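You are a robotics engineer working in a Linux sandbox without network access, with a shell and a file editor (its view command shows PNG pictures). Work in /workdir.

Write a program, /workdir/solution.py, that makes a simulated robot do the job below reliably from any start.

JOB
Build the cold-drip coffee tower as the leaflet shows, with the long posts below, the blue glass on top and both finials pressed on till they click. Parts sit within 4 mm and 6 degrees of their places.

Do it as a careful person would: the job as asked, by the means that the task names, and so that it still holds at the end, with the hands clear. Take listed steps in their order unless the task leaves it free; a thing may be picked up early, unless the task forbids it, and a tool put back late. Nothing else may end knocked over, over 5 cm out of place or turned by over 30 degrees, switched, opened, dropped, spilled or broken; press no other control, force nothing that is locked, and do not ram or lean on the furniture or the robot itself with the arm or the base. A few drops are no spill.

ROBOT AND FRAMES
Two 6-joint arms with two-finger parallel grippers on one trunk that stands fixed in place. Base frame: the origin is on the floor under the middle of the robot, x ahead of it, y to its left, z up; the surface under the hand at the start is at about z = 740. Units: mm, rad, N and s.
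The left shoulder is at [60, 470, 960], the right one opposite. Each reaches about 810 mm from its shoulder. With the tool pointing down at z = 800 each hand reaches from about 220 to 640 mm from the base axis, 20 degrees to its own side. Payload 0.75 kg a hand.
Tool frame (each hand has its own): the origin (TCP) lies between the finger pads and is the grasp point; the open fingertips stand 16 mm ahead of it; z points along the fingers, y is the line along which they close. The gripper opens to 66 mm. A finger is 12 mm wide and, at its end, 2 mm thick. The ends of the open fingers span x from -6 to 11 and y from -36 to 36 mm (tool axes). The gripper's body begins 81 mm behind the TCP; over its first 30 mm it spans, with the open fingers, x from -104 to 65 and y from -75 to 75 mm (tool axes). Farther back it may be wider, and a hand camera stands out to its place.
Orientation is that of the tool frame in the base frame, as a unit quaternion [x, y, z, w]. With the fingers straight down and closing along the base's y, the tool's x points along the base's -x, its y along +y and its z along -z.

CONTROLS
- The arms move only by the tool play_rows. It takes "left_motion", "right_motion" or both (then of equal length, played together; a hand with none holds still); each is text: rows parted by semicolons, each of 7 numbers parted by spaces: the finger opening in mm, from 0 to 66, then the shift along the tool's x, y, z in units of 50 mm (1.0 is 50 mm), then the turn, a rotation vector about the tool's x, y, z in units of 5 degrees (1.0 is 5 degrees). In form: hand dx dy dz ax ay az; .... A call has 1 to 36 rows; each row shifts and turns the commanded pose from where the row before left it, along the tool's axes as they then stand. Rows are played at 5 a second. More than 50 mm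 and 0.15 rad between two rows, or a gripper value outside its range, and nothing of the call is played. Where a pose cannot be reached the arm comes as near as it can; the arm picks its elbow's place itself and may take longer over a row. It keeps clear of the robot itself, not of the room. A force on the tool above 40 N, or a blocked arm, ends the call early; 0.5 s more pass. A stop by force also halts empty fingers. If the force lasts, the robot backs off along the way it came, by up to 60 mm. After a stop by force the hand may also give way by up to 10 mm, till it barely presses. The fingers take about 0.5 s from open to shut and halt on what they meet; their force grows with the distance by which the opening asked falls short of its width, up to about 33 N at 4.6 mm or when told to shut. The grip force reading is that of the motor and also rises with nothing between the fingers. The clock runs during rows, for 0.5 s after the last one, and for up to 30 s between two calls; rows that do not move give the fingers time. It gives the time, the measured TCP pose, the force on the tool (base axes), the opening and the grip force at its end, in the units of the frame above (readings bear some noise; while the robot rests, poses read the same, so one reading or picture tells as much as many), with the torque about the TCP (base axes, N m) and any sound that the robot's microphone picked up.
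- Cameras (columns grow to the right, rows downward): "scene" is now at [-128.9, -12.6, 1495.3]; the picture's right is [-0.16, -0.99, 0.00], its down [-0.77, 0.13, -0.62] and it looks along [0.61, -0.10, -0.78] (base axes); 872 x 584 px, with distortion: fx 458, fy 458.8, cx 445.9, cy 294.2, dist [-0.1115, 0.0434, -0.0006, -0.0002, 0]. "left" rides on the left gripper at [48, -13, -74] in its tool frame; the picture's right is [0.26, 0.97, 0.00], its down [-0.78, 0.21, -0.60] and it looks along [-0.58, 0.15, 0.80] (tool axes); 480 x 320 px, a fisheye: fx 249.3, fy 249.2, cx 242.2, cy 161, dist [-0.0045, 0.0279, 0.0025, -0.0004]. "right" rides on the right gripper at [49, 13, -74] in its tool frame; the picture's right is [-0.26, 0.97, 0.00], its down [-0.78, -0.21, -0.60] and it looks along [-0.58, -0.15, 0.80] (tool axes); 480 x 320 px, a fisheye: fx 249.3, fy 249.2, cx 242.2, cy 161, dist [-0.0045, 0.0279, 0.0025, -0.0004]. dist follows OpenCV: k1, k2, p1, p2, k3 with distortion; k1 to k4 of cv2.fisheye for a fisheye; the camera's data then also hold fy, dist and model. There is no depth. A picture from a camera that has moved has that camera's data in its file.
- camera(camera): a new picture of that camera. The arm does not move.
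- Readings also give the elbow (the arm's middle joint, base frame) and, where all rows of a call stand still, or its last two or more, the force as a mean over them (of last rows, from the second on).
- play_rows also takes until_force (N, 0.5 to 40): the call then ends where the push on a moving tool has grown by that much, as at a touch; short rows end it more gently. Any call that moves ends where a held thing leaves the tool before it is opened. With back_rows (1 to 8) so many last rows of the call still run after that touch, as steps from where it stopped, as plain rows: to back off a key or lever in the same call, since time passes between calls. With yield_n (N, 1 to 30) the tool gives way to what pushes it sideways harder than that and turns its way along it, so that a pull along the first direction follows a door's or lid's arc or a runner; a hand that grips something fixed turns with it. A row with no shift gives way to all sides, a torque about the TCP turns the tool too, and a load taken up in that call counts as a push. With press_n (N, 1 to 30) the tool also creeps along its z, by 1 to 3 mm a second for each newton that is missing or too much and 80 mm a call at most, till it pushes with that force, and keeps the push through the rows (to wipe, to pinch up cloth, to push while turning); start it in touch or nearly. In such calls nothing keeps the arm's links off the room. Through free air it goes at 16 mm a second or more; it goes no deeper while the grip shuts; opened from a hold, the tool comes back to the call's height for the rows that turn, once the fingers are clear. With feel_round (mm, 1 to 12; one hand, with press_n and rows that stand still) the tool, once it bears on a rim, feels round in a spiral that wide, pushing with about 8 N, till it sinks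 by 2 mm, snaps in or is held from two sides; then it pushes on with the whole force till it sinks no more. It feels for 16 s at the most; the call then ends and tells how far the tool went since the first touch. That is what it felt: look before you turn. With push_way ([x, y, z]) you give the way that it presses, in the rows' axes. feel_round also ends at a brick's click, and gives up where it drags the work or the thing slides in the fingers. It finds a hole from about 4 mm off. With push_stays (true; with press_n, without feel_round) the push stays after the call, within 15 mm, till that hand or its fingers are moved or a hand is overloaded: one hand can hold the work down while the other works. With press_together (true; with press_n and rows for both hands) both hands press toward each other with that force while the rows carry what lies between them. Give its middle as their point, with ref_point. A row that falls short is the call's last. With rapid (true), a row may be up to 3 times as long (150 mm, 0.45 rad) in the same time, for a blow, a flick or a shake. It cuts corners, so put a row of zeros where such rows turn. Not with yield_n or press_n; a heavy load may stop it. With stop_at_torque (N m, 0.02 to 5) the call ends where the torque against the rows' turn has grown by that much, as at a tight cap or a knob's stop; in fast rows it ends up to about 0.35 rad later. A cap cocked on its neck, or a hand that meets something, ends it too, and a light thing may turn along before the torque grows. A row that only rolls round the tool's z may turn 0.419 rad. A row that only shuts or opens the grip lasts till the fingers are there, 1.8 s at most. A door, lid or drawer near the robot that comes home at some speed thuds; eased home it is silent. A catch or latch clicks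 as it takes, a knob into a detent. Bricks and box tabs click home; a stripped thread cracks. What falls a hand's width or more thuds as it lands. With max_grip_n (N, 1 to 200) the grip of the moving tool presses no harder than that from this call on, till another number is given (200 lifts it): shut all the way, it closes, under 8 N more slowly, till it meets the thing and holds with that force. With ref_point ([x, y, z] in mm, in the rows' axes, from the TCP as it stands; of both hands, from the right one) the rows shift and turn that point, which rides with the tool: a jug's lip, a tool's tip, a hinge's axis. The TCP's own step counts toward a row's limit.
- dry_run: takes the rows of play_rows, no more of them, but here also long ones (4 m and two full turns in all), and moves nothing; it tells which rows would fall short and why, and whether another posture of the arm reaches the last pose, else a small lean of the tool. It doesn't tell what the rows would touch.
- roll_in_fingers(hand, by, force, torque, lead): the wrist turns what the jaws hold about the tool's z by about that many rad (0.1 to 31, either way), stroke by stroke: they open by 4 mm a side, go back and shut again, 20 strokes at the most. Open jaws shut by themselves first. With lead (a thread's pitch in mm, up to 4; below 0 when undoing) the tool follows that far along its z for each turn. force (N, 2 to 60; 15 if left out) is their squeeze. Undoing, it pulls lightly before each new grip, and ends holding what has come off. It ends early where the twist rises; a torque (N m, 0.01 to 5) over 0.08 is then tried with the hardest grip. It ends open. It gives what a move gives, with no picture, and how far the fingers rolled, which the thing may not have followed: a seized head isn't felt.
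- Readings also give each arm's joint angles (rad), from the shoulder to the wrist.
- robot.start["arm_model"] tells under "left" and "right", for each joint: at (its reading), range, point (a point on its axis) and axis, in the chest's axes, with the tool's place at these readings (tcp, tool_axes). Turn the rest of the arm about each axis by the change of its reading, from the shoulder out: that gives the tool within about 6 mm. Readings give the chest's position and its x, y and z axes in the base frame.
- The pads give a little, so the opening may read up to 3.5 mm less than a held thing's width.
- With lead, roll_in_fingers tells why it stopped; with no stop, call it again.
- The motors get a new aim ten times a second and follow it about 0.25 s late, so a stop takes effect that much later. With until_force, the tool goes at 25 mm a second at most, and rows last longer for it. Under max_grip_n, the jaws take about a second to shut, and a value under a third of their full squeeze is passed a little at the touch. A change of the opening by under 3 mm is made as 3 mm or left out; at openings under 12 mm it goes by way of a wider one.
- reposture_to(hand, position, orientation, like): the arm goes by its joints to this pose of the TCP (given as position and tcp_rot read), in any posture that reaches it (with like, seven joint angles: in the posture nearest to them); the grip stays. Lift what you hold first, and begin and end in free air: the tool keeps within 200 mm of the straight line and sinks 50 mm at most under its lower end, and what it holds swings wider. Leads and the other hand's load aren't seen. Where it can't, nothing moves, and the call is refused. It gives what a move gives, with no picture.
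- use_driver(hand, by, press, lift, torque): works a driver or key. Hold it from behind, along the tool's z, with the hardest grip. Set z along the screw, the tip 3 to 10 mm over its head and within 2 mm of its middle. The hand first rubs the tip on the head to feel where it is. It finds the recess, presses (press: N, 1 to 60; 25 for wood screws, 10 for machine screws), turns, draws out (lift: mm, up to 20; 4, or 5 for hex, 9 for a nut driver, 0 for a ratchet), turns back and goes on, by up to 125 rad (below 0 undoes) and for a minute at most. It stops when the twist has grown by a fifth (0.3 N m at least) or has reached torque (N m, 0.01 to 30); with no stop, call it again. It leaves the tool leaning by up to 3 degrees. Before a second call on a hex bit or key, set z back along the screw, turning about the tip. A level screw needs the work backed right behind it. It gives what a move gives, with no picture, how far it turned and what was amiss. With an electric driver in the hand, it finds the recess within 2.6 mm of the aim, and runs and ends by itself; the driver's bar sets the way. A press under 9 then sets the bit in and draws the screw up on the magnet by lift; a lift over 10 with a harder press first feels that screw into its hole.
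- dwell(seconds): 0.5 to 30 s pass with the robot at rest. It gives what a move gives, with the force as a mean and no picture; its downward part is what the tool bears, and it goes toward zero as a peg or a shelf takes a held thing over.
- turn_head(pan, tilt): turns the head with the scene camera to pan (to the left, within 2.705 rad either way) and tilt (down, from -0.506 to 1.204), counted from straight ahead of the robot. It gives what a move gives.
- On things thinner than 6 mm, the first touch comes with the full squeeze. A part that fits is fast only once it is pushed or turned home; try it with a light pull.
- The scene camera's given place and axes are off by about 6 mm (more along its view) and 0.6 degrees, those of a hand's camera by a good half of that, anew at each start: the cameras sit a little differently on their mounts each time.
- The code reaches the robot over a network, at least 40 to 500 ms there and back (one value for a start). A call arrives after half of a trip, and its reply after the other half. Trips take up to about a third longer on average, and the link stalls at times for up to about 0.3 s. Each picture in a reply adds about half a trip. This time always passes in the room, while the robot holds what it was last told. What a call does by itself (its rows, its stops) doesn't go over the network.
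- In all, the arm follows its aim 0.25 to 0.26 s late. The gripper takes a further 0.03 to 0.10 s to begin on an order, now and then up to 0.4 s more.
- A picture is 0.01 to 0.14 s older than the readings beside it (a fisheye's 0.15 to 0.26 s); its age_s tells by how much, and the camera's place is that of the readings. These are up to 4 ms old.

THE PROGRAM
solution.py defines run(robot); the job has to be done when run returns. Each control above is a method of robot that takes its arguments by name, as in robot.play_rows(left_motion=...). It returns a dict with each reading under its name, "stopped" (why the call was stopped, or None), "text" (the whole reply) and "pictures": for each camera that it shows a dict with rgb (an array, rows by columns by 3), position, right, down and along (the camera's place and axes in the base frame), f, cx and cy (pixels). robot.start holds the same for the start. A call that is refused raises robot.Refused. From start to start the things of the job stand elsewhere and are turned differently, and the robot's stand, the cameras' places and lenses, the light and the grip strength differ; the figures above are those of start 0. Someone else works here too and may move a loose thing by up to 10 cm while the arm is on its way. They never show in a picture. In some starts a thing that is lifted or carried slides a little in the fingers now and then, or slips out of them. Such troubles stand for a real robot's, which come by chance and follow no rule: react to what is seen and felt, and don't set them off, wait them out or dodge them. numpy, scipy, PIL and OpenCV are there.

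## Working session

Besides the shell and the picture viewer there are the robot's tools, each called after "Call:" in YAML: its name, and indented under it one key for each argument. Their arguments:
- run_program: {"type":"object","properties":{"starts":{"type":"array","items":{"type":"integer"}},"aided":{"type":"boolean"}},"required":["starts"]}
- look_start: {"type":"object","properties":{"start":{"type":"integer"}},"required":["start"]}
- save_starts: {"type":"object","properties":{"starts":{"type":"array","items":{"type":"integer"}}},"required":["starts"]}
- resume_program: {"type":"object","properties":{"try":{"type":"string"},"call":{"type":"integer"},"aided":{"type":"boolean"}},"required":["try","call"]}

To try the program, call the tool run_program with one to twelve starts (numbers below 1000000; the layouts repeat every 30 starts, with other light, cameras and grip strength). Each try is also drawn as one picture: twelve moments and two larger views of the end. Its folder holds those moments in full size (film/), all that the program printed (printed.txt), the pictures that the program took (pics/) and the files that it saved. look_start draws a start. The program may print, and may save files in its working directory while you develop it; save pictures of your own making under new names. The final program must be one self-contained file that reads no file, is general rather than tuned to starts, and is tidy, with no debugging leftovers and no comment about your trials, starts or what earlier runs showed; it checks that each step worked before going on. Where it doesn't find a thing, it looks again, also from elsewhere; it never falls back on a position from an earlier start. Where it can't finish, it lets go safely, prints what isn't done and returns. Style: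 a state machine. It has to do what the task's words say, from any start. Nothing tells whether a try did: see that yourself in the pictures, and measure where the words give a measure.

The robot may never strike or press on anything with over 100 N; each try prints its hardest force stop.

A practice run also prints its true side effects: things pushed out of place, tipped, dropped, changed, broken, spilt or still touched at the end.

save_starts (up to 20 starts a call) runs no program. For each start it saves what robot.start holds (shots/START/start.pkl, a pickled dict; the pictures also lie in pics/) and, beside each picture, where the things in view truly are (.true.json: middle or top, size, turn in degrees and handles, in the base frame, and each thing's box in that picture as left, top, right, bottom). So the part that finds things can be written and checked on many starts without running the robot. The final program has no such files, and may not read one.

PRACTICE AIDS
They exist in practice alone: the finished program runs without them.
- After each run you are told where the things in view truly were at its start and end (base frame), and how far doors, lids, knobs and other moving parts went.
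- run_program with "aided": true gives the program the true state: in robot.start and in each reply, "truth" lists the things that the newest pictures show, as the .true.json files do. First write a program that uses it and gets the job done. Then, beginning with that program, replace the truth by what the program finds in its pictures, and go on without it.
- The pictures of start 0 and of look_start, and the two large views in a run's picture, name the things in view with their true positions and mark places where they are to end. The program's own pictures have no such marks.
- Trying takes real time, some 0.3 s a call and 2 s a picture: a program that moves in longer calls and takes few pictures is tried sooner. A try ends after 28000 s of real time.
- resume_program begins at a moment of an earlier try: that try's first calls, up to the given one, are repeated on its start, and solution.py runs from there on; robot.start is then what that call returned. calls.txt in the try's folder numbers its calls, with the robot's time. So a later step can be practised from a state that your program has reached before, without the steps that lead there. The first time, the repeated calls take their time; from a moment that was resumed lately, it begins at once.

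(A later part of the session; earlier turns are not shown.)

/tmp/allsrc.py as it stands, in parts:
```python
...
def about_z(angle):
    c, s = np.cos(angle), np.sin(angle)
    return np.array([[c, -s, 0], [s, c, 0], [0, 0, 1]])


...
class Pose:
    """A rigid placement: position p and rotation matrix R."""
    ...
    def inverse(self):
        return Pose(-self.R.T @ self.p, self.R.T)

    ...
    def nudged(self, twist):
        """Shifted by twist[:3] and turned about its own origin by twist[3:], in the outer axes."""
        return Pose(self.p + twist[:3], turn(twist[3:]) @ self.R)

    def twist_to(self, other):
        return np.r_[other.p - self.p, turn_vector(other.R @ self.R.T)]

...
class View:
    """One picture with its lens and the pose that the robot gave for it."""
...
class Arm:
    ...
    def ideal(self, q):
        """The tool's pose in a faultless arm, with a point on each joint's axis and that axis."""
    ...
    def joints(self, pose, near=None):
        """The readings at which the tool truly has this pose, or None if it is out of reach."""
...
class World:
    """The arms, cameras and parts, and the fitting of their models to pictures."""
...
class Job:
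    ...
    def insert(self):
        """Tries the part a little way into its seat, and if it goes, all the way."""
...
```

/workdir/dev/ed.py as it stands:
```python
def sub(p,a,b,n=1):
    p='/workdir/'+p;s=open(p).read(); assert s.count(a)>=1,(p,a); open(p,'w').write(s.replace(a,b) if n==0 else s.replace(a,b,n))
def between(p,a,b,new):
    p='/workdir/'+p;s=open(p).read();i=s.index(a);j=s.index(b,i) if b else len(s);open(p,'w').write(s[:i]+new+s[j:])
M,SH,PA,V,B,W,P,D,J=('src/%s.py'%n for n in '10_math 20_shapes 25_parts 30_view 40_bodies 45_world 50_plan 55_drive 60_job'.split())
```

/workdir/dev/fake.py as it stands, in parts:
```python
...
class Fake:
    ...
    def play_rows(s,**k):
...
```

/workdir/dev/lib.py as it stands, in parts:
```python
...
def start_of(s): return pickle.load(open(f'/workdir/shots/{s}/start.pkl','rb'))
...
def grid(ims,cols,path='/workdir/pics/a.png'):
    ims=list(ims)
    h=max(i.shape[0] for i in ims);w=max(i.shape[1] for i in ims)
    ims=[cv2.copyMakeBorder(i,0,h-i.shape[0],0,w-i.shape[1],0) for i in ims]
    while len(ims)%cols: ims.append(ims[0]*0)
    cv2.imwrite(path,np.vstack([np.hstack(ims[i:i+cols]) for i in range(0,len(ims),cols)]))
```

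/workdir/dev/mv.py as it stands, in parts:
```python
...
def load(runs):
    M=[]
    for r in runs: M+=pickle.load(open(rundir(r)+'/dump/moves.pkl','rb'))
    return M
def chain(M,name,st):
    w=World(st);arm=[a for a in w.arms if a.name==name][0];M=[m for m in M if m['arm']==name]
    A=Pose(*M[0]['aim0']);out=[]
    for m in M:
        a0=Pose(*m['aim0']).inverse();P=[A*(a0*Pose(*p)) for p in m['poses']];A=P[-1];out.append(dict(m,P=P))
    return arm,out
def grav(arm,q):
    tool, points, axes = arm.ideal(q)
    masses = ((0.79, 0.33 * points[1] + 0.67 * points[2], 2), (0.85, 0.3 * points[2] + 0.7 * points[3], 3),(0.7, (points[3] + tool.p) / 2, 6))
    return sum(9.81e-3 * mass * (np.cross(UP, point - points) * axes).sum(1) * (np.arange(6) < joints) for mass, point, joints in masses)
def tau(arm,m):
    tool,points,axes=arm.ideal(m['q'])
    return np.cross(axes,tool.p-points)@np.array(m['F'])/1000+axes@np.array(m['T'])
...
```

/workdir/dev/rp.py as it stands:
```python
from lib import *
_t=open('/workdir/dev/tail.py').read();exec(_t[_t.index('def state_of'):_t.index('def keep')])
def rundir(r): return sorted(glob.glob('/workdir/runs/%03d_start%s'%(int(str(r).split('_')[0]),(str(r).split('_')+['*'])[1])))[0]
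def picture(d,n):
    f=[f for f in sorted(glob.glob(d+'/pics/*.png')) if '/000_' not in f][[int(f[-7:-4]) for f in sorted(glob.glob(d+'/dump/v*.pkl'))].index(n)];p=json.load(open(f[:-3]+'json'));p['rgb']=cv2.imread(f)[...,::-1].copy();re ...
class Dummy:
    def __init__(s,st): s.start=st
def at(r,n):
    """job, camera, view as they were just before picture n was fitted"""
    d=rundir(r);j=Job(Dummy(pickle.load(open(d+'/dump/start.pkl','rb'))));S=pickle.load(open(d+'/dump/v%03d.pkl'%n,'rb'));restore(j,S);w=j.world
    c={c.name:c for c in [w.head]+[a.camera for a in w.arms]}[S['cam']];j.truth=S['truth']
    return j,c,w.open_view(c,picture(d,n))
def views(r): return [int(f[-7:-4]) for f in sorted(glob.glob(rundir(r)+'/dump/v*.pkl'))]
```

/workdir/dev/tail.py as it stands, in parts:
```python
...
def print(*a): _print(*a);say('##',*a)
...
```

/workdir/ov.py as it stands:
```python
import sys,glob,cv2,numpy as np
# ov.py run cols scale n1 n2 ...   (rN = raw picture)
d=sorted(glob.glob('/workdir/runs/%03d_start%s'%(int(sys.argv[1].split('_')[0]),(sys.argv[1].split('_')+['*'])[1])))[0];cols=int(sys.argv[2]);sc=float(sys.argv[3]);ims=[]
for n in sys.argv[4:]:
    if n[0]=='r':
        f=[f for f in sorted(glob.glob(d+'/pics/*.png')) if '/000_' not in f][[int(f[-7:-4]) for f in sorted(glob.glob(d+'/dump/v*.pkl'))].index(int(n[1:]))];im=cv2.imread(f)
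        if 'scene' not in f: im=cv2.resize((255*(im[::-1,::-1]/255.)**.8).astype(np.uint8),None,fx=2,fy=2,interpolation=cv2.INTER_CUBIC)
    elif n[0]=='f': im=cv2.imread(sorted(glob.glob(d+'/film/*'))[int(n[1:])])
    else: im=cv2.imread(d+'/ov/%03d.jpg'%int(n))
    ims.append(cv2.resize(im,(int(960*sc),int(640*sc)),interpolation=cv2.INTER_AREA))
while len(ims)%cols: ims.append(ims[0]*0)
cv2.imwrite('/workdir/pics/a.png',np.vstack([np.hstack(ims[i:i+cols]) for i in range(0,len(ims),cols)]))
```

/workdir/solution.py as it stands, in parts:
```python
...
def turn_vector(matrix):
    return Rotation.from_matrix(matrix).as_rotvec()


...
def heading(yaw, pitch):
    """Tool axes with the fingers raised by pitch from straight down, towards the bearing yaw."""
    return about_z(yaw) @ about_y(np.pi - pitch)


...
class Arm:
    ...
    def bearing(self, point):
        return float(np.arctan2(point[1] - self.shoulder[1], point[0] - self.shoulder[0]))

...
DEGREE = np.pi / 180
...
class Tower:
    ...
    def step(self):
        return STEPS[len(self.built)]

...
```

```bash
cd /workdir && cat > dev/t8.py <<'E'
from mv import *
st=pickle.load(open(rundir(16)+'/dump/start.pkl','rb'))
np.set_printoptions(precision=1,suppress=True,linewidth=220,formatter={'float':lambda v:'%6.2f'%v})
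w=World(st)
for r in (16,17):
  M=load([r]);d=rundir(r)
  for n in views(r)[:44 if r==16 else 30]:
    p=picture(d,n);S=pickle.load(open(d+'/dump/v%03d.pkl'%n,'rb'))
    if S['cam']=='scene': continue
    arm=[a for a in w.arms if a.name==S['cam']][0]
    ms=[m for m in M if m['arm']==arm.name and m['n']<n]
    if not ms: continue
    m=ms[-1];v=View(p);t=(arm.ideal(m['q'])[0]).twist_to(v.given*arm.camera.mount.inverse())
    print(n,S['cam'][0],'since',m['n'],t[:3],t[3:]*1e3,'q',m['q'],p.get('age_s'))
print(st['arm_model']['left'])
E
cd dev; export OMP_NUM_THREADS=1; python3 t8.py; cat ../runs/017_start19/pics/010_left.json 2>/dev/null | head -c 600 || ls ../runs/017_start19/pics | head
```

```text
87 l since 86 [-580.91 -343.17 541.28] [2257.44 -418.71 -2004.15] q [  0.30   0.29   1.81  -0.01   0.66  -0.21] 0.021
89 l since 88 [ -7.11   5.14  30.36] [ -7.81 -10.74   6.35] q [  0.31   0.37   1.81  -0.02   0.60  -0.20] 0.179
93 l since 92 [-13.98   6.57 -22.46] [  4.83   8.62  -4.03] q [  0.31   0.37   1.73  -0.02   0.68  -0.19] 0.164
96 l since 95 [ 79.72 304.82 -11.84] [-11.42   2.50 360.00] q [  0.89   0.70   1.10  -0.12   0.98   0.06] 0.183
97 r since 94 [ 74.75 107.20  51.90] [-244.39 531.90 -1204.35] q [  0.89   0.39   2.16   0.08  -0.31  -0.03] 0.174
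99 l since 98 [-72.61 -108.43 -40.14] [254.42 -525.99 1206.47] q [  0.89   0.71   1.15  -0.11   0.93   0.07] 0.238
100 r since 94 [ 73.34 108.39  37.20] [-253.90 527.84 -1207.15] q [  0.89   0.39   2.16   0.08  -0.31  -0.03] 0.168
102 l since 101 [-74.37 -109.33 -34.46] [250.28 -518.23 1209.85] q [  0.89   0.71   1.16  -0.12   0.90   0.07] 0.232
103 r since 94 [ 74.37 109.24  30.88] [-249.94 522.61 -1209.77] q [  0.89   0.39   2.16   0.08  -0.31  -0.03] 0.168
105 l since 104 [-73.66 -110.20 -21.46] [249.61 -520.10 1208.92] q [  0.89   0.73   1.18  -0.12   0.87   0.07] 0.235
106 r since 94 [ 74.26 109.48  18.62] [-250.37 522.04 -1210.45] q [  0.89   0.39   2.16   0.08  -0.31  -0.03] 0.155
108 l since 107 [-74.63 -111.09 -10.99] [252.63 -529.57 1206.79] q [  0.89   0.74   1.18  -0.12   0.86   0.07] 0.235
109 r since 94 [ 74.09 109.63   7.74] [-252.71 533.63 -1209.66] q [  0.89   0.39   2.16   0.08  -0.31  -0.03] 0.185
112 l since 111 [-63.67 -122.00 -64.68] [259.41 -519.56 1210.24] q [  0.89   0.62   1.23  -0.10   0.93   0.06] 0.216
113 r since 94 [ 63.29 121.04  60.79] [-260.90 524.27 -1211.63] q [  0.89   0.39   2.16   0.08  -0.31  -0.03] 0.187
116 l since 115 [-494.31 -338.09 623.89] [1234.12 -1212.05 -1394.57] q [  0.28   0.38   1.98   0.30   0.72  -1.65] 0.028
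118 l since 117 [ -0.22   9.88  29.04] [ -0.25  -0.51  -0.21] q [  0.30   0.45   1.99   0.33   0.65  -1.67] 0.176
122 l since 121 [ -3.36   9.89  -1.29] [  8.16  13.44   3.13] q [  0.31   0.46   1.98   0.34   0.64  -1.67] 0.158
125 l since 124 [-41.53 295.95 -153.94] [ 96.66  62.93 -1470.63] q [  0.92   0.88   0.63  -0.25   1.42   0.70] 0.164
126 r since 123 [-80.27  99.88 -26.77] [-659.93 298.13 -1564.63] q [  0.41   0.93   0.70   0.96   1.40  -1.58] 0.177
128 l since 127 [ 82.99 -98.33  34.23] [655.74 -296.38 1564.66] q [  0.92   0.88   0.66  -0.26   1.39   0.71] 0.218
129 r since 123 [-80.77  98.55 -36.61] [-655.95 295.96 -1564.09] q [  0.41   0.93   0.70   0.96   1.40  -1.58] 0.164
131 l since 130 [ 83.52 -98.82  43.23] [655.95 -300.62 1562.93] q [  0.92   0.88   0.69  -0.26   1.36   0.72] 0.208
132 r since 123 [-81.30  99.05 -45.68] [-655.31 300.21 -1562.38] q [  0.41   0.93   0.70   0.96   1.40  -1.58] 0.16
134 l since 133 [ 82.22 -97.03  41.67] [655.32 -294.60 1573.50] q [  0.92   0.88   0.68  -0.26   1.36   0.71] 0.211
135 r since 123 [-80.19  96.90 -43.55] [-653.77 292.89 -1574.16] q [  0.41   0.93   0.70   0.96   1.40  -1.58] 0.187
137 l since 136 [ 83.21 -98.37  40.52] [655.17 -299.41 1569.13] q [  0.92   0.88   0.69  -0.26   1.36   0.71] 0.211
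138 r since 123 [-81.15  97.98 -42.77] [-653.31 297.23 -1570.12] q [  0.41   0.93   0.70   0.96   1.40  -1.58] 0.177
140 l since 139 [ 83.36 -99.74  52.35] [651.16 -302.14 1567.38] q [  0.92   0.88   0.73  -0.26   1.33   0.72] 0.237
141 r since 123 [-81.34  99.33 -54.45] [-649.95 300.20 -1568.87] q [  0.41   0.93   0.70   0.96   1.40  -1.58] 0.157
143 l since 142 [ 84.55 -97.46  73.37] [662.44 -300.68 1579.81] q [  0.92   0.88   0.79  -0.26   1.25   0.73] 0.224
144 r since 123 [-82.21  97.86 -76.70] [-659.93 301.02 -1579.09] q [  0.41   0.93   0.70   0.96   1.40  -1.58] 0.168
147 l since 146 [ 97.87 -101.43  20.31] [666.29 -296.40 1566.52] q [  0.94   0.81   0.76  -0.25   1.37   0.73] 0.212
148 r since 123 [-95.85 101.03 -23.75] [-662.61 295.99 -1568.77] q [  0.41   0.93   0.70   0.96   1.40  -1.58] 0.17
151 l since 150 [-361.38  22.10 606.00] [1731.48 -1272.44 -1399.04] q [  1.12   0.58   1.63   0.10   0.39  -0.35] 0.041
153 l since 152 [ -8.46  20.73  20.84] [ -1.17   0.22  -1.12] q [  1.13   0.68   1.53   0.09   0.39  -0.34] 0.155
157 l since 156 [ -4.63  21.83  -7.70] [ -1.13  -3.02  -3.03] q [  1.14   0.72   1.42   0.07   0.47  -0.30] 0.168
160 l since 159 [-210.89 -81.67 -140.36] [ 21.72  33.08 -520.03] q [  0.82   0.71   0.95  -0.11   0.92  -0.01] 0.156
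161 r since 158 [ 51.40 108.35 -16.62] [-273.61 143.32 -1443.42] q [  0.64   0.29   1.68   0.60   0.54  -0.81] 0.165
163 l since 162 [-50.13 -107.86  26.58] [288.87 -145.61 1442.53] q [  0.82   0.72   0.97  -0.10   0.88  -0.01] 0.226
164 r since 158 [ 51.24 107.06 -26.73] [-288.43 142.23 -1444.97] q [  0.64   0.29   1.68   0.60   0.54  -0.81] 0.165
166 l since 165 [-51.10 -108.88  34.55] [287.16 -153.56 1451.42] q [  0.81   0.73   0.98  -0.09   0.87  -0.03] 0.226
209 l since 208 [ -1.15   0.61  -1.17] [  0.74   0.63  -0.61] q [  0.58   0.38   2.25   0.27  -0.49  -0.28] 0.185
211 l since 210 [ -0.83   0.18  -0.59] [  0.64  -1.78  -1.79] q [  0.57   0.48   2.16   0.24  -0.49  -0.26] 0.177
215 l since 214 [ -0.80   0.43  -0.74] [ -0.37  -0.01   0.06] q [  0.56   0.43   2.08   0.32  -0.38  -0.35] 0.16
218 l since 217 [ -1.76   0.81  -1.31] [  0.06   1.36  -0.96] q [  0.68   0.73   1.05   0.55   0.44  -0.81] 0.175
219 r since 216 [  0.79  -0.78   0.24] [  1.68  -1.11   0.13] q [  0.51   0.67   1.05   0.63   0.91  -1.00] 0.208
221 l since 220 [ -1.04   0.99  -1.86] [  1.04   1.25  -0.20] q [  0.68   0.74   1.05   0.55   0.44  -0.82] 0.174
222 r since 216 [  0.87  -0.66   0.15] [  1.86  -0.98   0.36] q [  0.51   0.67   1.05   0.63   0.91  -1.00] 0.238
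224 l since 223 [ -1.30   0.80  -1.22] [ -0.46   1.05  -0.36] q [  0.67   0.75   1.06   0.54   0.44  -0.81] 0.157
225 r since 216 [  0.95  -0.55   0.05] [  2.00  -0.74   0.56] q [  0.51   0.67   1.05   0.63   0.91  -1.00] 0.221
227 l since 226 [ -1.09   0.79  -0.04] [ -1.58  -0.40  -0.32] q [  0.67   0.76   1.06   0.54   0.44  -0.81] 0.177
228 r since 216 [  0.93  -0.44  -0.05] [  2.14  -0.44   0.69] q [  0.51   0.67   1.05   0.63   0.91  -1.00] 0.207
230 l since 229 [ -1.09   1.11  -1.08] [  0.43  -0.70  -0.62] q [  0.67   0.76   1.05   0.54   0.44  -0.81] 0.173
231 r since 216 [  1.02  -0.44  -0.27] [  2.13  -0.10   0.76] q [  0.51   0.67   1.05   0.63   0.91  -1.00] 0.21
233 l since 232 [ -1.00   1.30  -1.18] [  0.30  -0.50  -0.77] q [  0.67   0.76   1.05   0.54   0.44  -0.81] 0.163
234 r since 216 [  0.99  -0.34  -0.81] [  1.69   0.18   1.03] q [  0.51   0.67   1.05   0.63   0.91  -1.00] 0.21
236 l since 235 [ -1.59   1.03  -1.27] [  0.26   0.49  -0.80] q [  0.67   0.76   1.05   0.56   0.43  -0.84] 0.156
237 r since 216 [  0.98  -0.34  -1.03] [  1.68   0.58   1.08] q [  0.51   0.67   1.05   0.63   0.91  -1.00] 0.206
239 l since 238 [ -1.64   0.49  -0.85] [ -0.72  -0.26  -1.45] q [  0.67   0.74   1.04   0.53   0.47  -0.81] 0.172
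240 r since 216 [  1.06  -0.23  -1.14] [  1.67   0.92   1.20] q [  0.51   0.67   1.05   0.63   0.91  -1.00] 0.236
242 l since 241 [ -1.38   0.55  -0.59] [ -0.56  -0.14  -1.55] q [  0.67   0.75   1.03   0.50   0.48  -0.77] 0.162
243 r since 216 [  1.05  -0.23  -1.36] [  1.61   1.31   1.27] q [  0.51   0.67   1.05   0.63   0.91  -1.00] 0.209
245 l since 244 [ -1.26   1.12  -0.89] [  0.94  -1.34  -0.77] q [  0.67   0.75   1.03   0.52   0.46  -0.80] 0.175
246 r since 216 [  1.15  -0.24  -1.40] [  1.46   1.91   1.08] q [  0.51   0.67   1.05   0.63   0.91  -1.00] 0.205
248 l since 247 [ -1.22   0.78  -0.91] [  0.26  -0.78  -0.95] q [  0.67   0.77   1.06   0.56   0.44  -0.84] 0.162
249 r since 216 [  1.14  -0.24  -1.51] [  1.45   2.25   1.11] q [  0.51   0.67   1.05   0.63   0.91  -1.00] 0.219
251 l since 250 [ -1.23   1.20  -1.17] [  0.42   0.34  -0.95] q [  0.67   0.78   1.07   0.60   0.41  -0.89] 0.185
252 r since 216 [  1.13  -0.14  -1.73] [  1.36   2.55   1.16] q [  0.51   0.67   1.05   0.63   0.91  -1.00] 0.225
{'at': [0.42028, -0.00436, 0.0, 1.81165, 0.0014, 1.34931, 0.41713], 'range': [[-3.05433, 3.05433], [-1.81514, 1.22173], [0.0, 0.0], [0.03491, 3.10669], [-3.05433, 3.05433], [-1.8326, 2.19911], [-3.05433, 3.05433]], 'point': [[60.0, 470.0, -48.0], [60.0, 470.0, 0.0], [60.0, 470.0, 0.0], [113.2, 446.2, 300.3], [290.7, 366.9, 253.4], [379.4, 327.2, 230.0], [377.9, 327.8, 125.2]], 'axis': [[0.0, 0.0, -1.0], [0.408, 0.913, 0.0], [0.0, 0.0, 0.0], [0.408, 0.913, 0.0], [-0.8876, 0.3966, 0.2343], [0.4077, 0.9131, -0.0013], [0.0143, -0.0049, 0.9999]], 'slides': [False, False, False, False, False, False, False], 'tcp': [376.6, 328.2, 30.2], 'tool_axes': [[-0.9999, 0.002, 0.0135], [0.0021, 1.0, 0.0049], [-0.0135, 0.0049, -0.9999]]}
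```

```bash
cd /workdir && ls runs/016_start19/pics | head -8; ls runs/017_start19/pics | head -8; ls runs/015_start19/pics | head -8; cat dev/kin.py | head -30; ls runs
```

```text
105_scene.json
105_scene.png
107_left.json
107_left.png
109_left.json
109_left.png
114_left.json
114_left.png
241_left.json
241_left.png
242_right.json
242_right.png
243_scene.json
243_scene.png
245_left.json
245_left.png
000_left.json
000_left.png
000_right.json
000_right.png
000_scene.json
000_scene.png
005_scene.json
005_scene.png
import numpy as np
from scipy.spatial.transform import Rotation as Rot
def Rx(a): c,s=np.cos(a),np.sin(a); return np.array([[1,0,0],[0,c,-s],[0,s,c]])
def Ry(a): c,s=np.cos(a),np.sin(a); return np.array([[c,0,s],[0,1,0],[-s,0,c]])
def Rz(a): c,s=np.cos(a),np.sin(a); return np.array([[c,-s,0],[s,c,0],[0,0,1]])
UP=np.array([59.55,0,300.]);FORE=300.;TOOL=199.7
SIDE={'left':-1,'right':1}
LIM=np.array([[-3.054,3.054],[-1.815,1.2217],[0.035,3.106],[-3.054,3.054],[-1.8326,2.199],[-3.054,3.054]])
def fk(h,q):
    s=SIDE[h]; p=np.array([60,-470*s,960.])
    R=Rz(s*q[0])@Ry(q[1]); p=p+R@UP
    R=R@Ry(q[2]); p=p+R[:,2]*FORE
    R=R@Rz(s*q[3])@Ry(q[4])@Rz(s*q[5])
    return p+R[:,2]*TOOL,R
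def ik(h,p,R):
    s=SIDE[h]; w=p-R[:,2]*TOOL-np.array([60,-470*s,960.])
    az=np.arctan2(w[1],w[0]); r=np.hypot(w[0],w[1]); d=np.hypot(r,w[2]); L=np.linalg.norm(UP)
    c=(d*d+L*L-FORE**2)/(2*d*L); c2=(d*d-L*L-FORE**2)/(2*L*FORE)
    if abs(c)>1 or abs(c2)>1: return None
    off=np.arctan2(UP[0],UP[2])
    q1=np.arctan2(r,w[2])-np.arccos(c)-off; q2=np.arccos(c2)+off
    M=(Rz(az)@Ry(q1+q2)).T@R
    q4=np.arccos(np.clip(M[2,2],-1,1)); q3=np.arctan2(M[1,2],M[0,2]); q5=np.arctan2(M[2,1],-M[2,0])
    if abs(q3)>np.pi/2: q3,q4,q5=q3-np.sign(q3)*np.pi,-q4,q5-np.sign(q5)*np.pi
    return np.array([s*az,q1,q2,s*q3,q4,s*q5])
def joints(r,h): return np.delete(np.array(r[h+'_joint angles']),2)
002_start1
004_start0
005_start0
006_start0
007_start0
008_start0
009_start0
010_start0
010_start21
010_start3
010_start8
011_start0
011_start5
012_start8
013_start19
014_start19
015_start19
016_start19
017_start19
```

```bash
cd /workdir && python3 - <<'E'
import sys;sys.path.insert(0,'/workdir/dev')
from ed import *
sub('dev/rp.py',"[[int(f[-7:-4]) for f in sorted(glob.glob(d+'/dump/v*.pkl'))].index(n)]","[::-1][[int(f[-7:-4]) for f in sorted(glob.glob(d+'/dump/v*.pkl'))][::-1].index(n)]")
sub('ov.py',"[[int(f[-7:-4]) for f in sorted(glob.glob(d+'/dump/v*.pkl'))].index(int(n[1:]))]","[::-1][[int(f[-7:-4]) for f in sorted(glob.glob(d+'/dump/v*.pkl'))][::-1].index(int(n[1:]))]")
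E
cat > dev/t8.py <<'E'
from mv import *
st=pickle.load(open(rundir(16)+'/dump/start.pkl','rb'))
np.set_printoptions(precision=1,suppress=True,linewidth=220,formatter={'float':lambda v:'%6.2f'%v})
w=World(st);D=[]
for r in (16,17):
  M=load([r]);d=rundir(r);seen=set()
  for n in views(r):
    p=picture(d,n);S=pickle.load(open(d+'/dump/v%03d.pkl'%n,'rb'))
    if S['cam']=='scene': continue
    arm=[a for a in w.arms if a.name==S['cam']][0]
    ms=[m for m in M if m['arm']==arm.name and m['n']<n]
    if not ms or ms[-1]['n'] in seen or n-ms[-1]['n']>2: continue
    m=ms[-1];seen.add(m['n']);v=View(p);D.append((arm,m,v.given,n))
for arm,m,g,n in D:
    t=(arm.ideal(m['q'])[0]).twist_to(g*arm.camera.mount.inverse());R=about_z(-arm.side*m['q'][0])
    print(n,arm.name[0],R@t[:3],R@t[3:]*1e3,'q',m['q'],''.join('+' if v>.9 else '-' if v<-.9 else '.' for v in m['way']))
for a in w.arms: print(a.ideal(a.q)[0].twist_to(a.read_pose),a.camera.mount.p)
E
cd dev; export OMP_NUM_THREADS=1; python3 t8.py | awk 'NR%2==0'
```

```text
89 l [ -0.80  -0.28   0.26] [  0.09  -1.40  -1.45] q [  0.31   0.37   1.81  -0.02   0.60  -0.20] ++---+
96 l [ -1.78  -0.93  -0.96] [ -0.51   1.53  -1.08] q [  0.89   0.70   1.10  -0.12   0.98   0.06] .++--+
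102 l [ -1.98  -0.03  -0.84] [  0.31   1.78  -0.01] q [  0.89   0.71   1.16  -0.12   0.90   0.07] -++--.
108 l [ -1.27  -1.16   0.03] [  0.13  -0.54  -2.33] q [  0.89   0.74   1.18  -0.12   0.86   0.07] .+-+--
116 l [ -1.17   1.46   0.30] [ -0.20  -1.20  -0.93] q [  0.28   0.38   1.98   0.30   0.72  -1.65] --++--
122 l [ -1.72   1.55  -0.52] [  0.24   1.11  -1.04] q [  0.31   0.46   1.98   0.34   0.64  -1.67] +---++
128 l [ -0.50  -0.37  -0.92] [ -1.18   0.84   0.07] q [  0.92   0.88   0.66  -0.26   1.39   0.71] +++--+
134 l [ -0.40  -0.81  -0.05] [ -0.10  -0.63  -0.58] q [  0.92   0.88   0.68  -0.26   1.36   0.71] +.-.--
140 l [ -0.21  -1.04   0.21] [ -0.84  -1.51  -1.39] q [  0.92   0.88   0.73  -0.26   1.33   0.72] .++.-+
147 l [ -0.15  -0.94  -0.53] [  0.73  -0.50  -2.11] q [  0.94   0.81   0.76  -0.25   1.37   0.73] +--++-
153 l [ -1.90  -0.52  -0.41] [ -0.90  -0.33   0.09] q [  1.13   0.68   1.53   0.09   0.39  -0.34] ++--++
160 l [ -1.22   0.08  -0.42] [  0.59  -0.55  -0.21] q [  0.82   0.71   0.95  -0.11   0.92  -0.01] ++--++
166 l [ -1.67   0.11  -0.14] [ -0.47  -0.40   0.08] q [  0.81   0.73   0.98  -0.09   0.87  -0.03] -+++--
172 l [ -1.34  -0.65  -0.42] [ -0.69  -0.93  -0.50] q [  0.81   0.75   1.02  -0.10   0.81  -0.03] ++++-.
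180 r [  0.64   0.04  -1.23] [ -0.37   1.34  -0.25] q [  1.00   0.61   1.55  -0.80   0.89   1.74] ++--++
186 r [  1.16  -0.46  -0.39] [  0.14  -1.55  -1.50] q [  0.93   0.68   1.48  -0.80   0.84   1.67] .--++-
192 r [ -0.09  -0.26   0.16] [  0.37  -1.35  -0.31] q [  0.81   0.67   0.95  -0.04   0.81   0.13] .++--+
198 r [ -0.05  -0.57  -0.63] [  0.24  -1.39  -0.19] q [  0.81   0.68   0.98  -0.05   0.77   0.15] .++--+
206 r [  0.11  -0.51  -0.29] [  0.55  -1.91  -0.86] q [  0.82   0.54   1.23  -0.07   0.67   0.19] +-+-++
211 l [ -0.80  -0.30  -0.59] [  1.51  -1.15  -1.79] q [  0.57   0.48   2.16   0.24  -0.49  -0.26] -+--.+
218 l [ -1.88  -0.48  -1.31] [ -0.81   1.09  -0.96] q [  0.68   0.73   1.05   0.55   0.44  -0.81] ++--++
224 l [ -1.51  -0.19  -1.22] [ -1.01   0.53  -0.36] q [  0.67   0.75   1.06   0.54   0.44  -0.81] -+--++
230 l [ -1.54   0.19  -1.08] [  0.78  -0.28  -0.62] q [  0.67   0.76   1.05   0.54   0.44  -0.81] -+--++
236 l [ -1.89  -0.18  -1.27] [ -0.11   0.55  -0.80] q [  0.67   0.76   1.05   0.56   0.43  -0.84] -+-+--
242 l [ -1.43  -0.42  -0.59] [ -0.35  -0.46  -1.55] q [  0.67   0.75   1.03   0.50   0.48  -0.77] ++--++
248 l [ -1.44  -0.15  -0.91] [  0.69  -0.45  -0.95] q [  0.67   0.77   1.06   0.56   0.44  -0.84] ++++--
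255 l [ -1.54   0.25  -1.39] [ -0.23  -0.49   0.40] q [  0.64   0.58   1.32   0.70   0.39  -1.01] --++--
261 l [ -1.12   0.44  -0.18] [ -0.97  -0.37   0.69] q [  0.59   0.58   1.55  -0.07   0.65  -0.09] .+---+
268 l [ -1.37  -0.48  -0.34] [ -0.82  -0.34   0.43] q [  0.90   0.68   0.87  -0.11   1.26   0.05] .++--+
274 l [ -1.07  -0.32   0.27] [  0.19  -1.36  -0.78] q [  0.89   0.66   0.96  -0.12   1.17   0.05] --+--+
280 l [ -1.29   0.13  -0.19] [  0.29  -1.46  -0.42] q [  0.89   0.65   0.99  -0.12   1.13   0.05] ++--.+
286 l [ -1.29  -0.65   0.03] [  0.84  -0.98  -1.30] q [  0.90   0.64   1.09  -0.12   1.03   0.07] .-++-.
294 l [  1.15   1.38  -0.25] [  0.15   0.81  -0.63] q [  0.78   0.50   1.88  -0.38   1.20   2.66] -++--+
300 l [  1.04   1.12  -0.41] [ -0.17   1.24  -1.69] q [  0.75   0.51   1.98  -0.40   1.09   2.67] .-+++-
306 l [ -0.51  -0.14   0.35] [  0.85  -1.92  -0.05] q [  0.98   0.67   0.87  -0.46   1.23   0.81] +++--+
312 l [ -0.54  -0.01  -0.40] [  0.23  -0.18   0.62] q [  0.98   0.67   0.91  -0.47   1.18   0.84] -.+--+
318 l [ -0.18  -0.78  -0.22] [  1.10  -1.23  -1.42] q [  0.98   0.67   0.86  -0.46   1.23   0.82] ++-++-
324 l [ -0.39  -0.85  -0.65] [  1.54   0.23  -0.86] q [  0.99   0.68   0.85  -0.48   1.23   0.83] .++.-+
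330 l [ -0.44  -0.19  -0.40] [  0.33  -0.18  -0.05] q [  0.99   0.69   0.93  -0.49   1.16   0.87] .++--+
[  0.20   0.20  -0.11   0.00   0.00   0.00] [ 47.68 -11.67 -73.38]
```

```bash
cd /workdir && cat >> dev/t8.py <<'E'
print('----')
for arm in w.arms:
    L=np.array([arm.camera.mount.twist_to(arm.ideal(m['q'])[0].inverse()*g)*[1,1,1,1e3,1e3,1e3] for a,m,g,n in D if a is arm])
    print(arm.name,len(L),L.mean(0),L.std(0),arm.camera.mount.p, arm.camera.mount.p+L.mean(0)[:3])
for s in range(0,30,3):
    st=start_of(s);w=World(st)
    print(s,[np.r_[(a.read_pose.inverse()*View(st['pictures'][a.name]).given).p,a.camera.mount.p] for a in w.arms])
E
cd dev; export OMP_NUM_THREADS=1; python3 t8.py | sed -n '/----/,$p'; python3 -c "
import json;print({k:v for k,v in json.load(open('/workdir/runs/017_start19/pics/245_left.json')).items()})"; python3 -c "
import pickle;s=pickle.load(open('/workdir/runs/016_start19/dump/start.pkl','rb'));print({k:v for k,v in s['pictures']['left'].items() if k!='rgb'}); print(s['left_position'],s['left_tcp_rot'])"
```

```text
182 r [  0.51  -0.60  -1.08] [ -0.13   0.84  -0.76] q [  0.97   0.67   1.53  -0.82   0.84   1.74] -+----
186 r [  1.16  -0.46  -0.39] [  0.14  -1.55  -1.50] q [  0.93   0.68   1.48  -0.80   0.84   1.67] .--++-
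189 r [ -0.37  -0.22  -1.22] [ -0.04   1.54   0.16] q [  0.81   0.67   0.90  -0.03   0.85   0.12] -+---+
192 r [ -0.09  -0.26   0.16] [  0.37  -1.35  -0.31] q [  0.81   0.67   0.95  -0.04   0.81   0.13] .++--+
195 r [ -0.13  -0.47  -0.21] [ -0.95  -1.44  -0.45] q [  0.81   0.67   0.94  -0.04   0.81   0.13] .+---+
198 r [ -0.05  -0.57  -0.63] [  0.24  -1.39  -0.19] q [  0.81   0.68   0.98  -0.05   0.77   0.15] .++--+
201 r [  0.00  -0.51  -0.41] [ -0.48  -0.29  -0.02] q [  0.81   0.71   1.07  -0.06   0.65   0.17] .++--+
206 r [  0.11  -0.51  -0.29] [  0.55  -1.91  -0.86] q [  0.82   0.54   1.23  -0.07   0.67   0.19] +-+-++
209 l [ -1.29  -0.12  -1.17] [  0.27   0.93  -0.61] q [  0.58   0.38   2.25   0.27  -0.49  -0.28] .++--+
211 l [ -0.80  -0.30  -0.59] [  1.51  -1.15  -1.79] q [  0.57   0.48   2.16   0.24  -0.49  -0.26] -+--.+
215 l [ -0.91  -0.06  -0.74] [ -0.30  -0.20   0.06] q [  0.56   0.43   2.08   0.32  -0.38  -0.35] .-.++-
218 l [ -1.88  -0.48  -1.31] [ -0.81   1.09  -0.96] q [  0.68   0.73   1.05   0.55   0.44  -0.81] ++--++
221 l [ -1.43   0.12  -1.86] [  0.03   1.63  -0.20] q [  0.68   0.74   1.05   0.55   0.44  -0.82] -+--++
224 l [ -1.51  -0.19  -1.22] [ -1.01   0.53  -0.36] q [  0.67   0.75   1.06   0.54   0.44  -0.81] -+--++
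227 l [ -1.34  -0.06  -0.04] [ -0.99  -1.30  -0.32] q [  0.67   0.76   1.06   0.54   0.44  -0.81] -+--++
230 l [ -1.54   0.19  -1.08] [  0.78  -0.28  -0.62] q [  0.67   0.76   1.05   0.54   0.44  -0.81] -+--++
233 l [ -1.59   0.39  -1.18] [  0.55  -0.20  -0.77] q [  0.67   0.76   1.05   0.54   0.44  -0.81] -+--++
236 l [ -1.89  -0.18  -1.27] [ -0.11   0.55  -0.80] q [  0.67   0.76   1.05   0.56   0.43  -0.84] -+-+--
239 l [ -1.59  -0.63  -0.85] [ -0.41  -0.65  -1.45] q [  0.67   0.74   1.04   0.53   0.47  -0.81] .---++
242 l [ -1.43  -0.42  -0.59] [ -0.35  -0.46  -1.55] q [  0.67   0.75   1.03   0.50   0.48  -0.77] ++--++
245 l [ -1.68   0.09  -0.89] [  1.57  -0.46  -0.77] q [  0.67   0.75   1.03   0.52   0.46  -0.80] ++++--
248 l [ -1.44  -0.15  -0.91] [  0.69  -0.45  -0.95] q [  0.67   0.77   1.06   0.56   0.44  -0.84] ++++--
251 l [ -1.71   0.17  -1.17] [  0.12   0.52  -0.95] q [  0.67   0.78   1.07   0.60   0.41  -0.89] .+++--
255 l [ -1.54   0.25  -1.39] [ -0.23  -0.49   0.40] q [  0.64   0.58   1.32   0.70   0.39  -1.01] --++--
259 l [ -1.52   0.45  -0.28] [  0.30   0.94  -0.32] q [  0.59   0.50   1.58  -0.06   0.68  -0.10] -++--.
261 l [ -1.12   0.44  -0.18] [ -0.97  -0.37   0.69] q [  0.59   0.58   1.55  -0.07   0.65  -0.09] .+---+
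265 l [ -1.44  -0.32  -0.73] [ -0.54   0.06  -1.00] q [  0.59   0.57   1.50  -0.07   0.68  -0.09] +---++
268 l [ -1.37  -0.48  -0.34] [ -0.82  -0.34   0.43] q [  0.90   0.68   0.87  -0.11   1.26   0.05] .++--+
271 l [ -1.43  -0.48  -0.93] [  0.02   1.26  -1.56] q [  0.89   0.68   0.92  -0.11   1.21   0.05] -.+.-.
274 l [ -1.07  -0.32   0.27] [  0.19  -1.36  -0.78] q [  0.89   0.66   0.96  -0.12   1.17   0.05] --+--+
277 l [ -1.24  -0.23   0.01] [ -0.67  -1.37  -0.42] q [  0.89   0.65   0.99  -0.11   1.15   0.05] .-+--+
280 l [ -1.29   0.13  -0.19] [  0.29  -1.46  -0.42] q [  0.89   0.65   0.99  -0.12   1.13   0.05] ++--.+
283 l [ -1.85  -0.16  -0.29] [  0.53   0.56   0.05] q [  0.90   0.65   1.04  -0.12   1.09   0.06] +++--+
286 l [ -1.29  -0.65   0.03] [  0.84  -0.98  -1.30] q [  0.90   0.64   1.09  -0.12   1.03   0.07] .-++-.
290 l [ -1.23  -0.02  -0.79] [  0.82   0.56  -0.88] q [  0.90   0.53   1.10  -0.12   1.12   0.07] +--++.
294 l [  1.15   1.38  -0.25] [  0.15   0.81  -0.63] q [  0.78   0.50   1.88  -0.38   1.20   2.66] -++--+
296 l [  0.69   1.21  -0.37] [ -0.77   1.36   0.01] q [  0.76   0.54   1.93  -0.39   1.11   2.67] -++--+
300 l [  1.04   1.12  -0.41] [ -0.17   1.24  -1.69] q [  0.75   0.51   1.98  -0.40   1.09   2.67] .-+++-
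303 l [ -0.45  -0.54   0.22] [  0.78  -1.79  -0.58] q [  0.98   0.67   0.82  -0.45   1.26   0.79] -++--+
306 l [ -0.51  -0.14   0.35] [  0.85  -1.92  -0.05] q [  0.98   0.67   0.87  -0.46   1.23   0.81] +++--+
309 l [ -0.52  -0.26  -0.49] [ -0.65  -0.46   0.85] q [  0.98   0.67   0.87  -0.47   1.22   0.82] .++--+
312 l [ -0.54  -0.01  -0.40] [  0.23  -0.18   0.62] q [  0.98   0.67   0.91  -0.47   1.18   0.84] -.+--+
315 l [ -0.03  -0.18  -0.89] [  1.78  -0.17  -1.55] q [  0.98   0.68   0.95  -0.48   1.14   0.87] .++--+
318 l [ -0.18  -0.78  -0.22] [  1.10  -1.23  -1.42] q [  0.98   0.67   0.86  -0.46   1.23   0.82] ++-++-
321 l [ -0.20  -0.87  -0.48] [  0.56  -0.22  -0.85] q [  0.99   0.68   0.83  -0.47   1.25   0.82] ++--+-
324 l [ -0.39  -0.85  -0.65] [  1.54   0.23  -0.86] q [  0.99   0.68   0.85  -0.48   1.23   0.83] .++.-+
327 l [ -0.15  -0.81  -0.09] [ -0.18  -1.58  -0.78] q [  0.99   0.69   0.89  -0.48   1.20   0.85] -++--+
330 l [ -0.44  -0.19  -0.40] [  0.33  -0.18  -0.05] q [  0.99   0.69   0.93  -0.49   1.16   0.87] .++--+
334 l [ -0.37  -0.69  -0.20] [ -0.17  -0.78   0.31] q [  1.02   0.60   0.92  -0.48   1.26   0.87] +--.+-
[  0.20   0.20  -0.11   0.00   0.00   0.00] [ 47.68 -11.67 -73.38]
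[  0.10  -0.26   0.16   0.00  -0.00  -0.00] [ 47.22  12.10 -74.46]
----
left 70 [  1.22  -0.41  -0.26   0.32  -0.45   0.46] [  0.49   0.46   0.39   0.62   0.90   0.80] [ 47.68 -11.67 -73.38] [ 48.90 -12.08 -73.63]
right 9 [  0.26  -0.08   0.59   0.31  -0.58   0.31] [  0.38   0.53   0.43   0.58   1.02   0.79] [ 47.22  12.10 -74.46] [ 47.48  12.03 -73.87]
0 [array([ 48.96, -13.31, -73.93,  48.68, -13.41, -73.74]), array([ 49.19,  13.75, -74.30,  49.13,  13.69, -74.07])]
3 [array([ 48.43, -12.30, -73.47,  48.21, -12.31, -73.19]), array([ 47.14,  12.54, -74.32,  47.47,  12.17, -74.46])]
6 [array([ 49.66, -12.80, -73.93,  49.29, -13.01, -73.40]), array([ 48.14,  14.10, -74.19,  48.63,  14.35, -74.47])]
9 [array([ 48.88, -13.31, -73.78,  48.87, -13.67, -73.75]), array([ 49.59,  13.70, -74.22,  49.62,  13.44, -74.26])]
12 [array([ 49.19, -12.86, -73.74,  49.38, -12.84, -73.35]), array([ 48.99,  14.30, -74.49,  48.97,  14.48, -74.36])]
15 [array([ 48.97, -11.86, -73.78,  49.23, -12.32, -73.21]), array([ 47.09,  13.39, -74.44,  47.27,  13.02, -74.51])]
18 [array([ 48.21, -13.50, -73.54,  48.04, -13.27, -73.49]), array([ 49.57,  12.15, -74.28,  49.49,  11.90, -73.85])]
21 [array([ 48.11, -13.76, -73.66,  48.16, -13.58, -73.33]), array([ 49.59,  12.70, -74.36,  49.21,  12.46, -74.59])]
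24 [array([ 47.81, -12.80, -73.44,  47.92, -12.79, -73.88]), array([ 48.35,  11.55, -74.58,  48.32,  11.63, -73.79])]
27 [array([ 48.21, -13.55, -73.56,  48.14, -13.86, -73.22]), array([ 49.45,  12.40, -74.51,  49.89,  12.35, -74.33])]
{'position': [390.1, 260.8, 843.0], 'right': [0.3437, 0.9322, -0.1128], 'down': [-0.0103, 0.1238, 0.9923], 'along': [0.939, -0.3399, 0.0521], 'f': 249.3, 'cx': 242.2, 'cy': 161.0, 'fy': 249.2, 'dist': [-0.0045, 0.0279, 0.0025, -0.0004], 'model': 'fisheye', 'age_s': 0.185}
{'position': array([ 329.7,  316.1, 1064.4]), 'right': array([-0.2541,  0.9672,  0.0078]), 'down': array([0.784 , 0.2012, 0.5872]), 'along': array([ 0.5663,  0.1553, -0.8094]), 'f': 249.3, 'cx': 242.2, 'cy': 161.0, 'fy': 249.2, 'dist': array([-0.0045,  0.0279,  0.0025, -0.0004]), 'model': 'fisheye', 'age_s': 0.184}
[376.6, 328.1, 990.3] [0.001, 1.0, 0.003, -0.007]
```

```bash
cd /workdir && cat > dev/t9.py <<'E'
from mv import *
import matplotlib
E
python3 -c "import matplotlib" ; cat > dev/t9.py <<'E'
from mv import *
st=pickle.load(open(rundir(16)+'/dump/start.pkl','rb'))
M=load([16,17]);arm,C=chain(M,'left',st)
def res(x,ret=False):
    X=Pose((500,0,900)).nudged(x[:6]*[1,1,1,.002,.002,.002])*Pose((-500,0,-900));R=[]
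    for m in C:
        qa=arm.joints(X*m['P'][-1],m['q']);R.append((qa-m['q'])*1e3+x[6:12]*tau(arm,m)+x[12:18]*grav(arm,m['q'])+x[18:24])
    return np.ravel(R)
f=least_squares(res,np.zeros(24),loss='soft_l1');print(f.x.reshape(4,6),f.fun.reshape(-1,6).std(0))
X=Pose((500,0,900)).nudged(f.x[:6]*[1,1,1,.002,.002,.002])*Pose((-500,0,-900))
ims=[]
for j in range(6):
    x=np.array([tau(arm,m)[j] for m in C]);y=np.array([((arm.joints(X*m['P'][-1],m['q'])-m['q'])*1e3+f.x[12:18]*grav(arm,m['q']))[j] for m in C])
    im=np.full((420,560,3),255,np.uint8)
    for a,b,m in zip(x,y,C):
        cv2.circle(im,(int(20+520*(a-x.min())/np.ptp(x)),int(400-380*(b-y.min())/np.ptp(y))),3,(0,0,255) if m['way'][j]>.9 else (255,0,0) if m['way'][j]<-.9 else (0,150,0),-1)
    cv2.putText(im,'j%d tau %.2f..%.2f lead %.1f..%.1f'%(j+1,x.min(),x.max(),y.min(),y.max()),(5,15),0,.5,(0,0,0));ims.append(im)
grid(ims,3)
E
cd dev; export OMP_NUM_THREADS=1; python3 t9.py
```

```text
[[  1.94   0.76   0.37  -2.98   1.82   2.64]
 [  1.23   2.07   4.11   1.92  -1.57 -30.22]
 [  0.     0.92   2.85  18.41   7.68  -0.  ]
 [ -5.47  -0.07  -3.11  -0.97  -0.08  -1.6 ]] [ 2.65 11.66  4.81  4.2   4.82  4.99]Traceback (most recent call last):
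  File "<string>", line 1, in <module>
    import matplotlib
ModuleNotFoundError: No module named 'matplotlib'
```

View /workdir/pics/a.png

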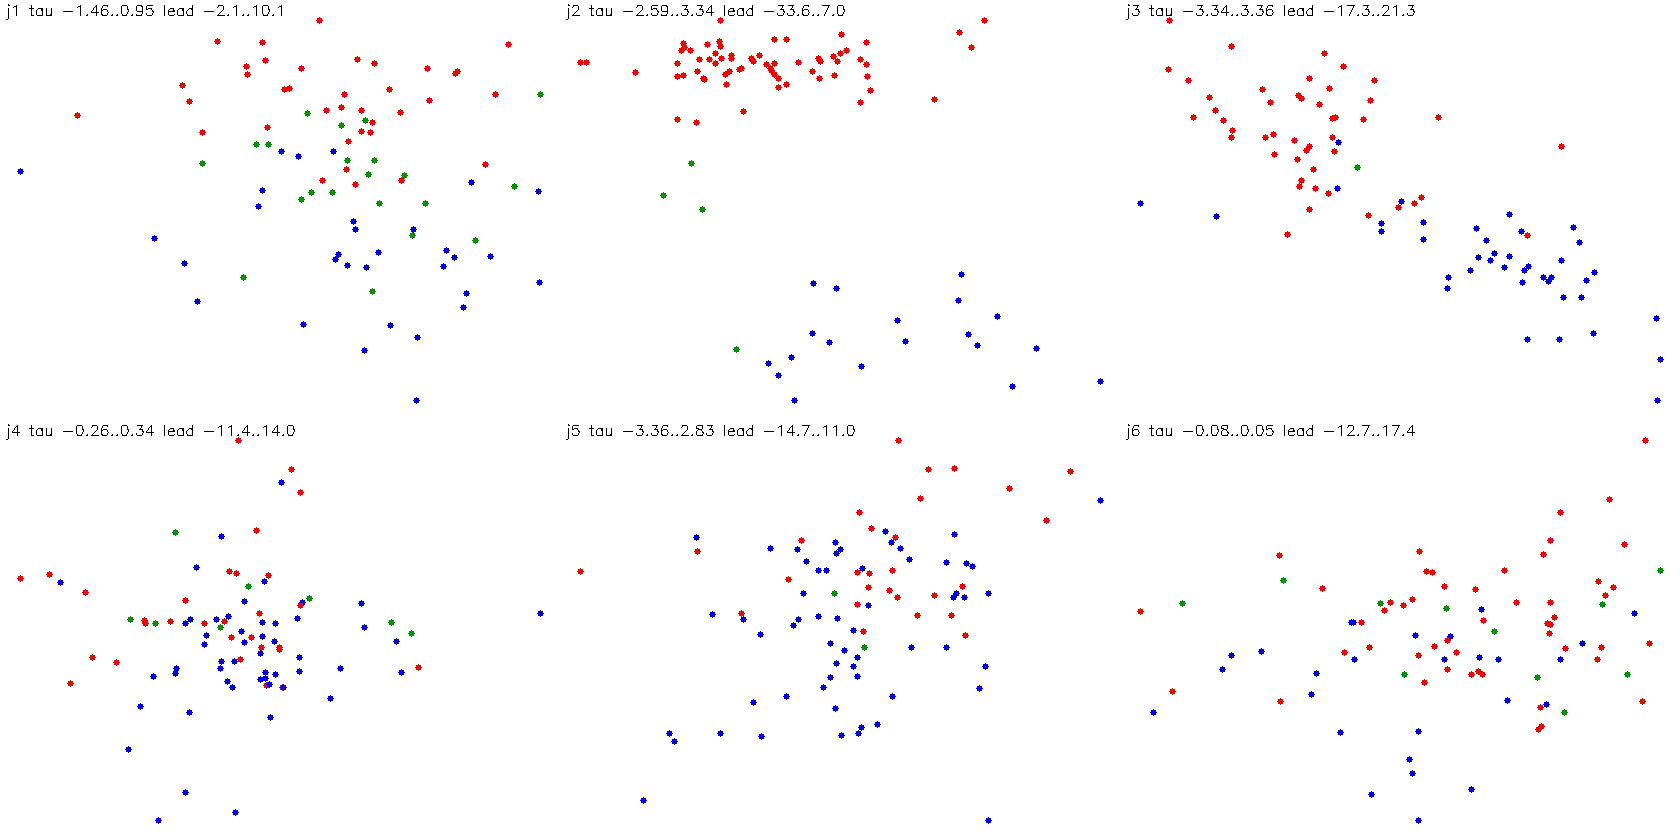

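```bash
cd /workdir && cat > dev/e6.py <<'E'
import pickle
def run(robot):
    w=World(robot.start);LOG=[];rng=np.random.default_rng(1)
    aim={a.name:a.read_pose for a in w.arms};Q={a.name:a.q.copy() for a in w.arms}
    def play(paths,tag):
        k={}
        for a in w.arms:
            rows=[]
            for q in paths[a.name]:
                pose=a.ideal(q)[0];step=aim[a.name].inverse()*pose;aim[a.name]=pose;Q[a.name]=q
                rows.append(' '.join('%.5f'%v for v in (40,*step.p/50,*turn_vector(step.R)/(5*DEGREE))))
            k[a.name+'_motion']=';'.join(rows)
        r=robot.play_rows(**k);LOG.append((tag,{n:np.array(p) for n,p in paths.items()},{a:v for a,v in r.items() if a not in('pictures','truth')}))
    def rel(d,n,tag,still=0,ease=False):
        t=np.arange(1,n+1)/n
        if ease: t=(1-np.cos(np.pi*t))/2
        play({h:[Q[h]+d*x for x in np.r_[t,np.ones(still)]] for h in Q},tag)
    goal={}
    for a,p,pitch in zip(w.arms,((520,100,970),(420,-200,950)),(35,10)):
        goal[a.name]=a.joints(Pose(p,heading(a.bearing(p),pitch*DEGREE)))
    play({h:np.linspace(Q[h],goal[h],21)[1:] for h in Q},'go')
    s=np.array([1,1,-1,1,1,-1.])
    rel(-.04*s,4,'pre');rel(.04*s,4,'pre')
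    for i in range(3): rel(0*s,1,'rest')
    for sign in (1,-1,1):
        for i in range(6 if sign==1 and len(LOG)<8 else 16): rel(sign*.003*s*[.5,1,1,.7,.7,.7],1,'step')
        for i in range(2): rel(0*s,2,'rest')
    for i in range(70):
        d=rng.choice([-1,1],6)*rng.choice([.008,.015,.03,.05],6)*[1,1.3,1.3,1,1,1]
        d=np.where(np.abs(Q['left']+d-goal['left'])>.07,-d,d)
        rel(d,int(rng.choice([2,4,6])),'rnd',int(rng.choice([0,0,2])),i%2==0)
        rel(0*s,2,'rest')
    pickle.dump((dict(robot.start,pictures={k:dict(v,rgb=v['rgb']) for k,v in robot.start['pictures'].items()}),LOG),open('log.pkl','wb'))
E
cat src/[1-5]*.py dev/e6.py > solution.py
```

```text
(no output)
```

Call:
run_program:
  starts: [19]

```text
start 19: the program ran to its end; ended at 239 s after 190 calls; force stops 0; side effects: none; picture: runs/018_start19/film.png
truly, at the start (base frame, mm): iron tower base middle [521.0, 15.0, 759.0], turned 172.0 degrees; long post middle [532.0, 325.0, 817.0], turned -94.0 degrees; short post middle [526.0, 226.0, 797.0], turned -94.0 degrees; wooden bridge middle [319.0, 366.0, 746.0], turned -77.0 degrees; long post middle [529.0, 276.0, 817.0], turned -94.0 degrees; short post middle [522.0, 176.0, 797.0], turned -94.0 degrees; wooden bridge middle [430.0, 260.0, 746.0], turned -90.0 degrees; small carafe middle [531.0, -200.0, 778.0], turned 6.0 degrees; amber brewing glass middle [315.0, -69.0, 769.0], turned 42.0 degrees; stemmed filter middle [471.0, -97.0, 774.0], turned -97.0 degrees; blue water glass middle [491.0, -295.0, 780.0], turned 47.0 degrees; wooden lid middle [372.0, -167.0, 755.0], turned -33.0 degrees; brass finial middle [366.0, 92.0, 752.0], turned 42.0 degrees; brass finial middle [603.0, 222.0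, 752.0], turned -11.0 degrees; peg board middle [527.0, 251.0, 752.0], turned -94.0 degrees
truly, at the end (base frame, mm): iron tower base middle [521.0, 15.0, 759.0], turned 172.0 degrees; long post middle [532.0, 325.0, 817.0], turned -94.0 degrees; short post middle [526.0, 226.0, 797.0], turned -94.0 degrees; wooden bridge middle [319.0, 366.0, 746.0], turned -77.0 degrees; long post middle [529.0, 276.0, 817.0], turned -94.0 degrees; short post middle [522.0, 176.0, 797.0], turned -94.0 degrees; wooden bridge middle [430.0, 260.0, 746.0], turned -90.0 degrees; small carafe middle [531.0, -200.0, 778.0], turned 6.0 degrees; amber brewing glass middle [315.0, -69.0, 769.0], turned 42.0 degrees; stemmed filter middle [471.0, -97.0, 774.0], turned -97.0 degrees; blue water glass middle [491.0, -295.0, 780.0], turned 47.0 degrees; wooden lid middle [372.0, -167.0, 755.0], turned -33.0 degrees; brass finial middle [366.0, 92.0, 752.0], turned 42.0 degrees; brass finial middle [603.0, 222.0, 752.0], turned -11.0 degrees; peg board middle [527.0, 251.0, 752.0], turned -94.0 degrees; coffee tower leaflet middle [801.0, -242.0, 873.0], turned -92.0 degrees
```

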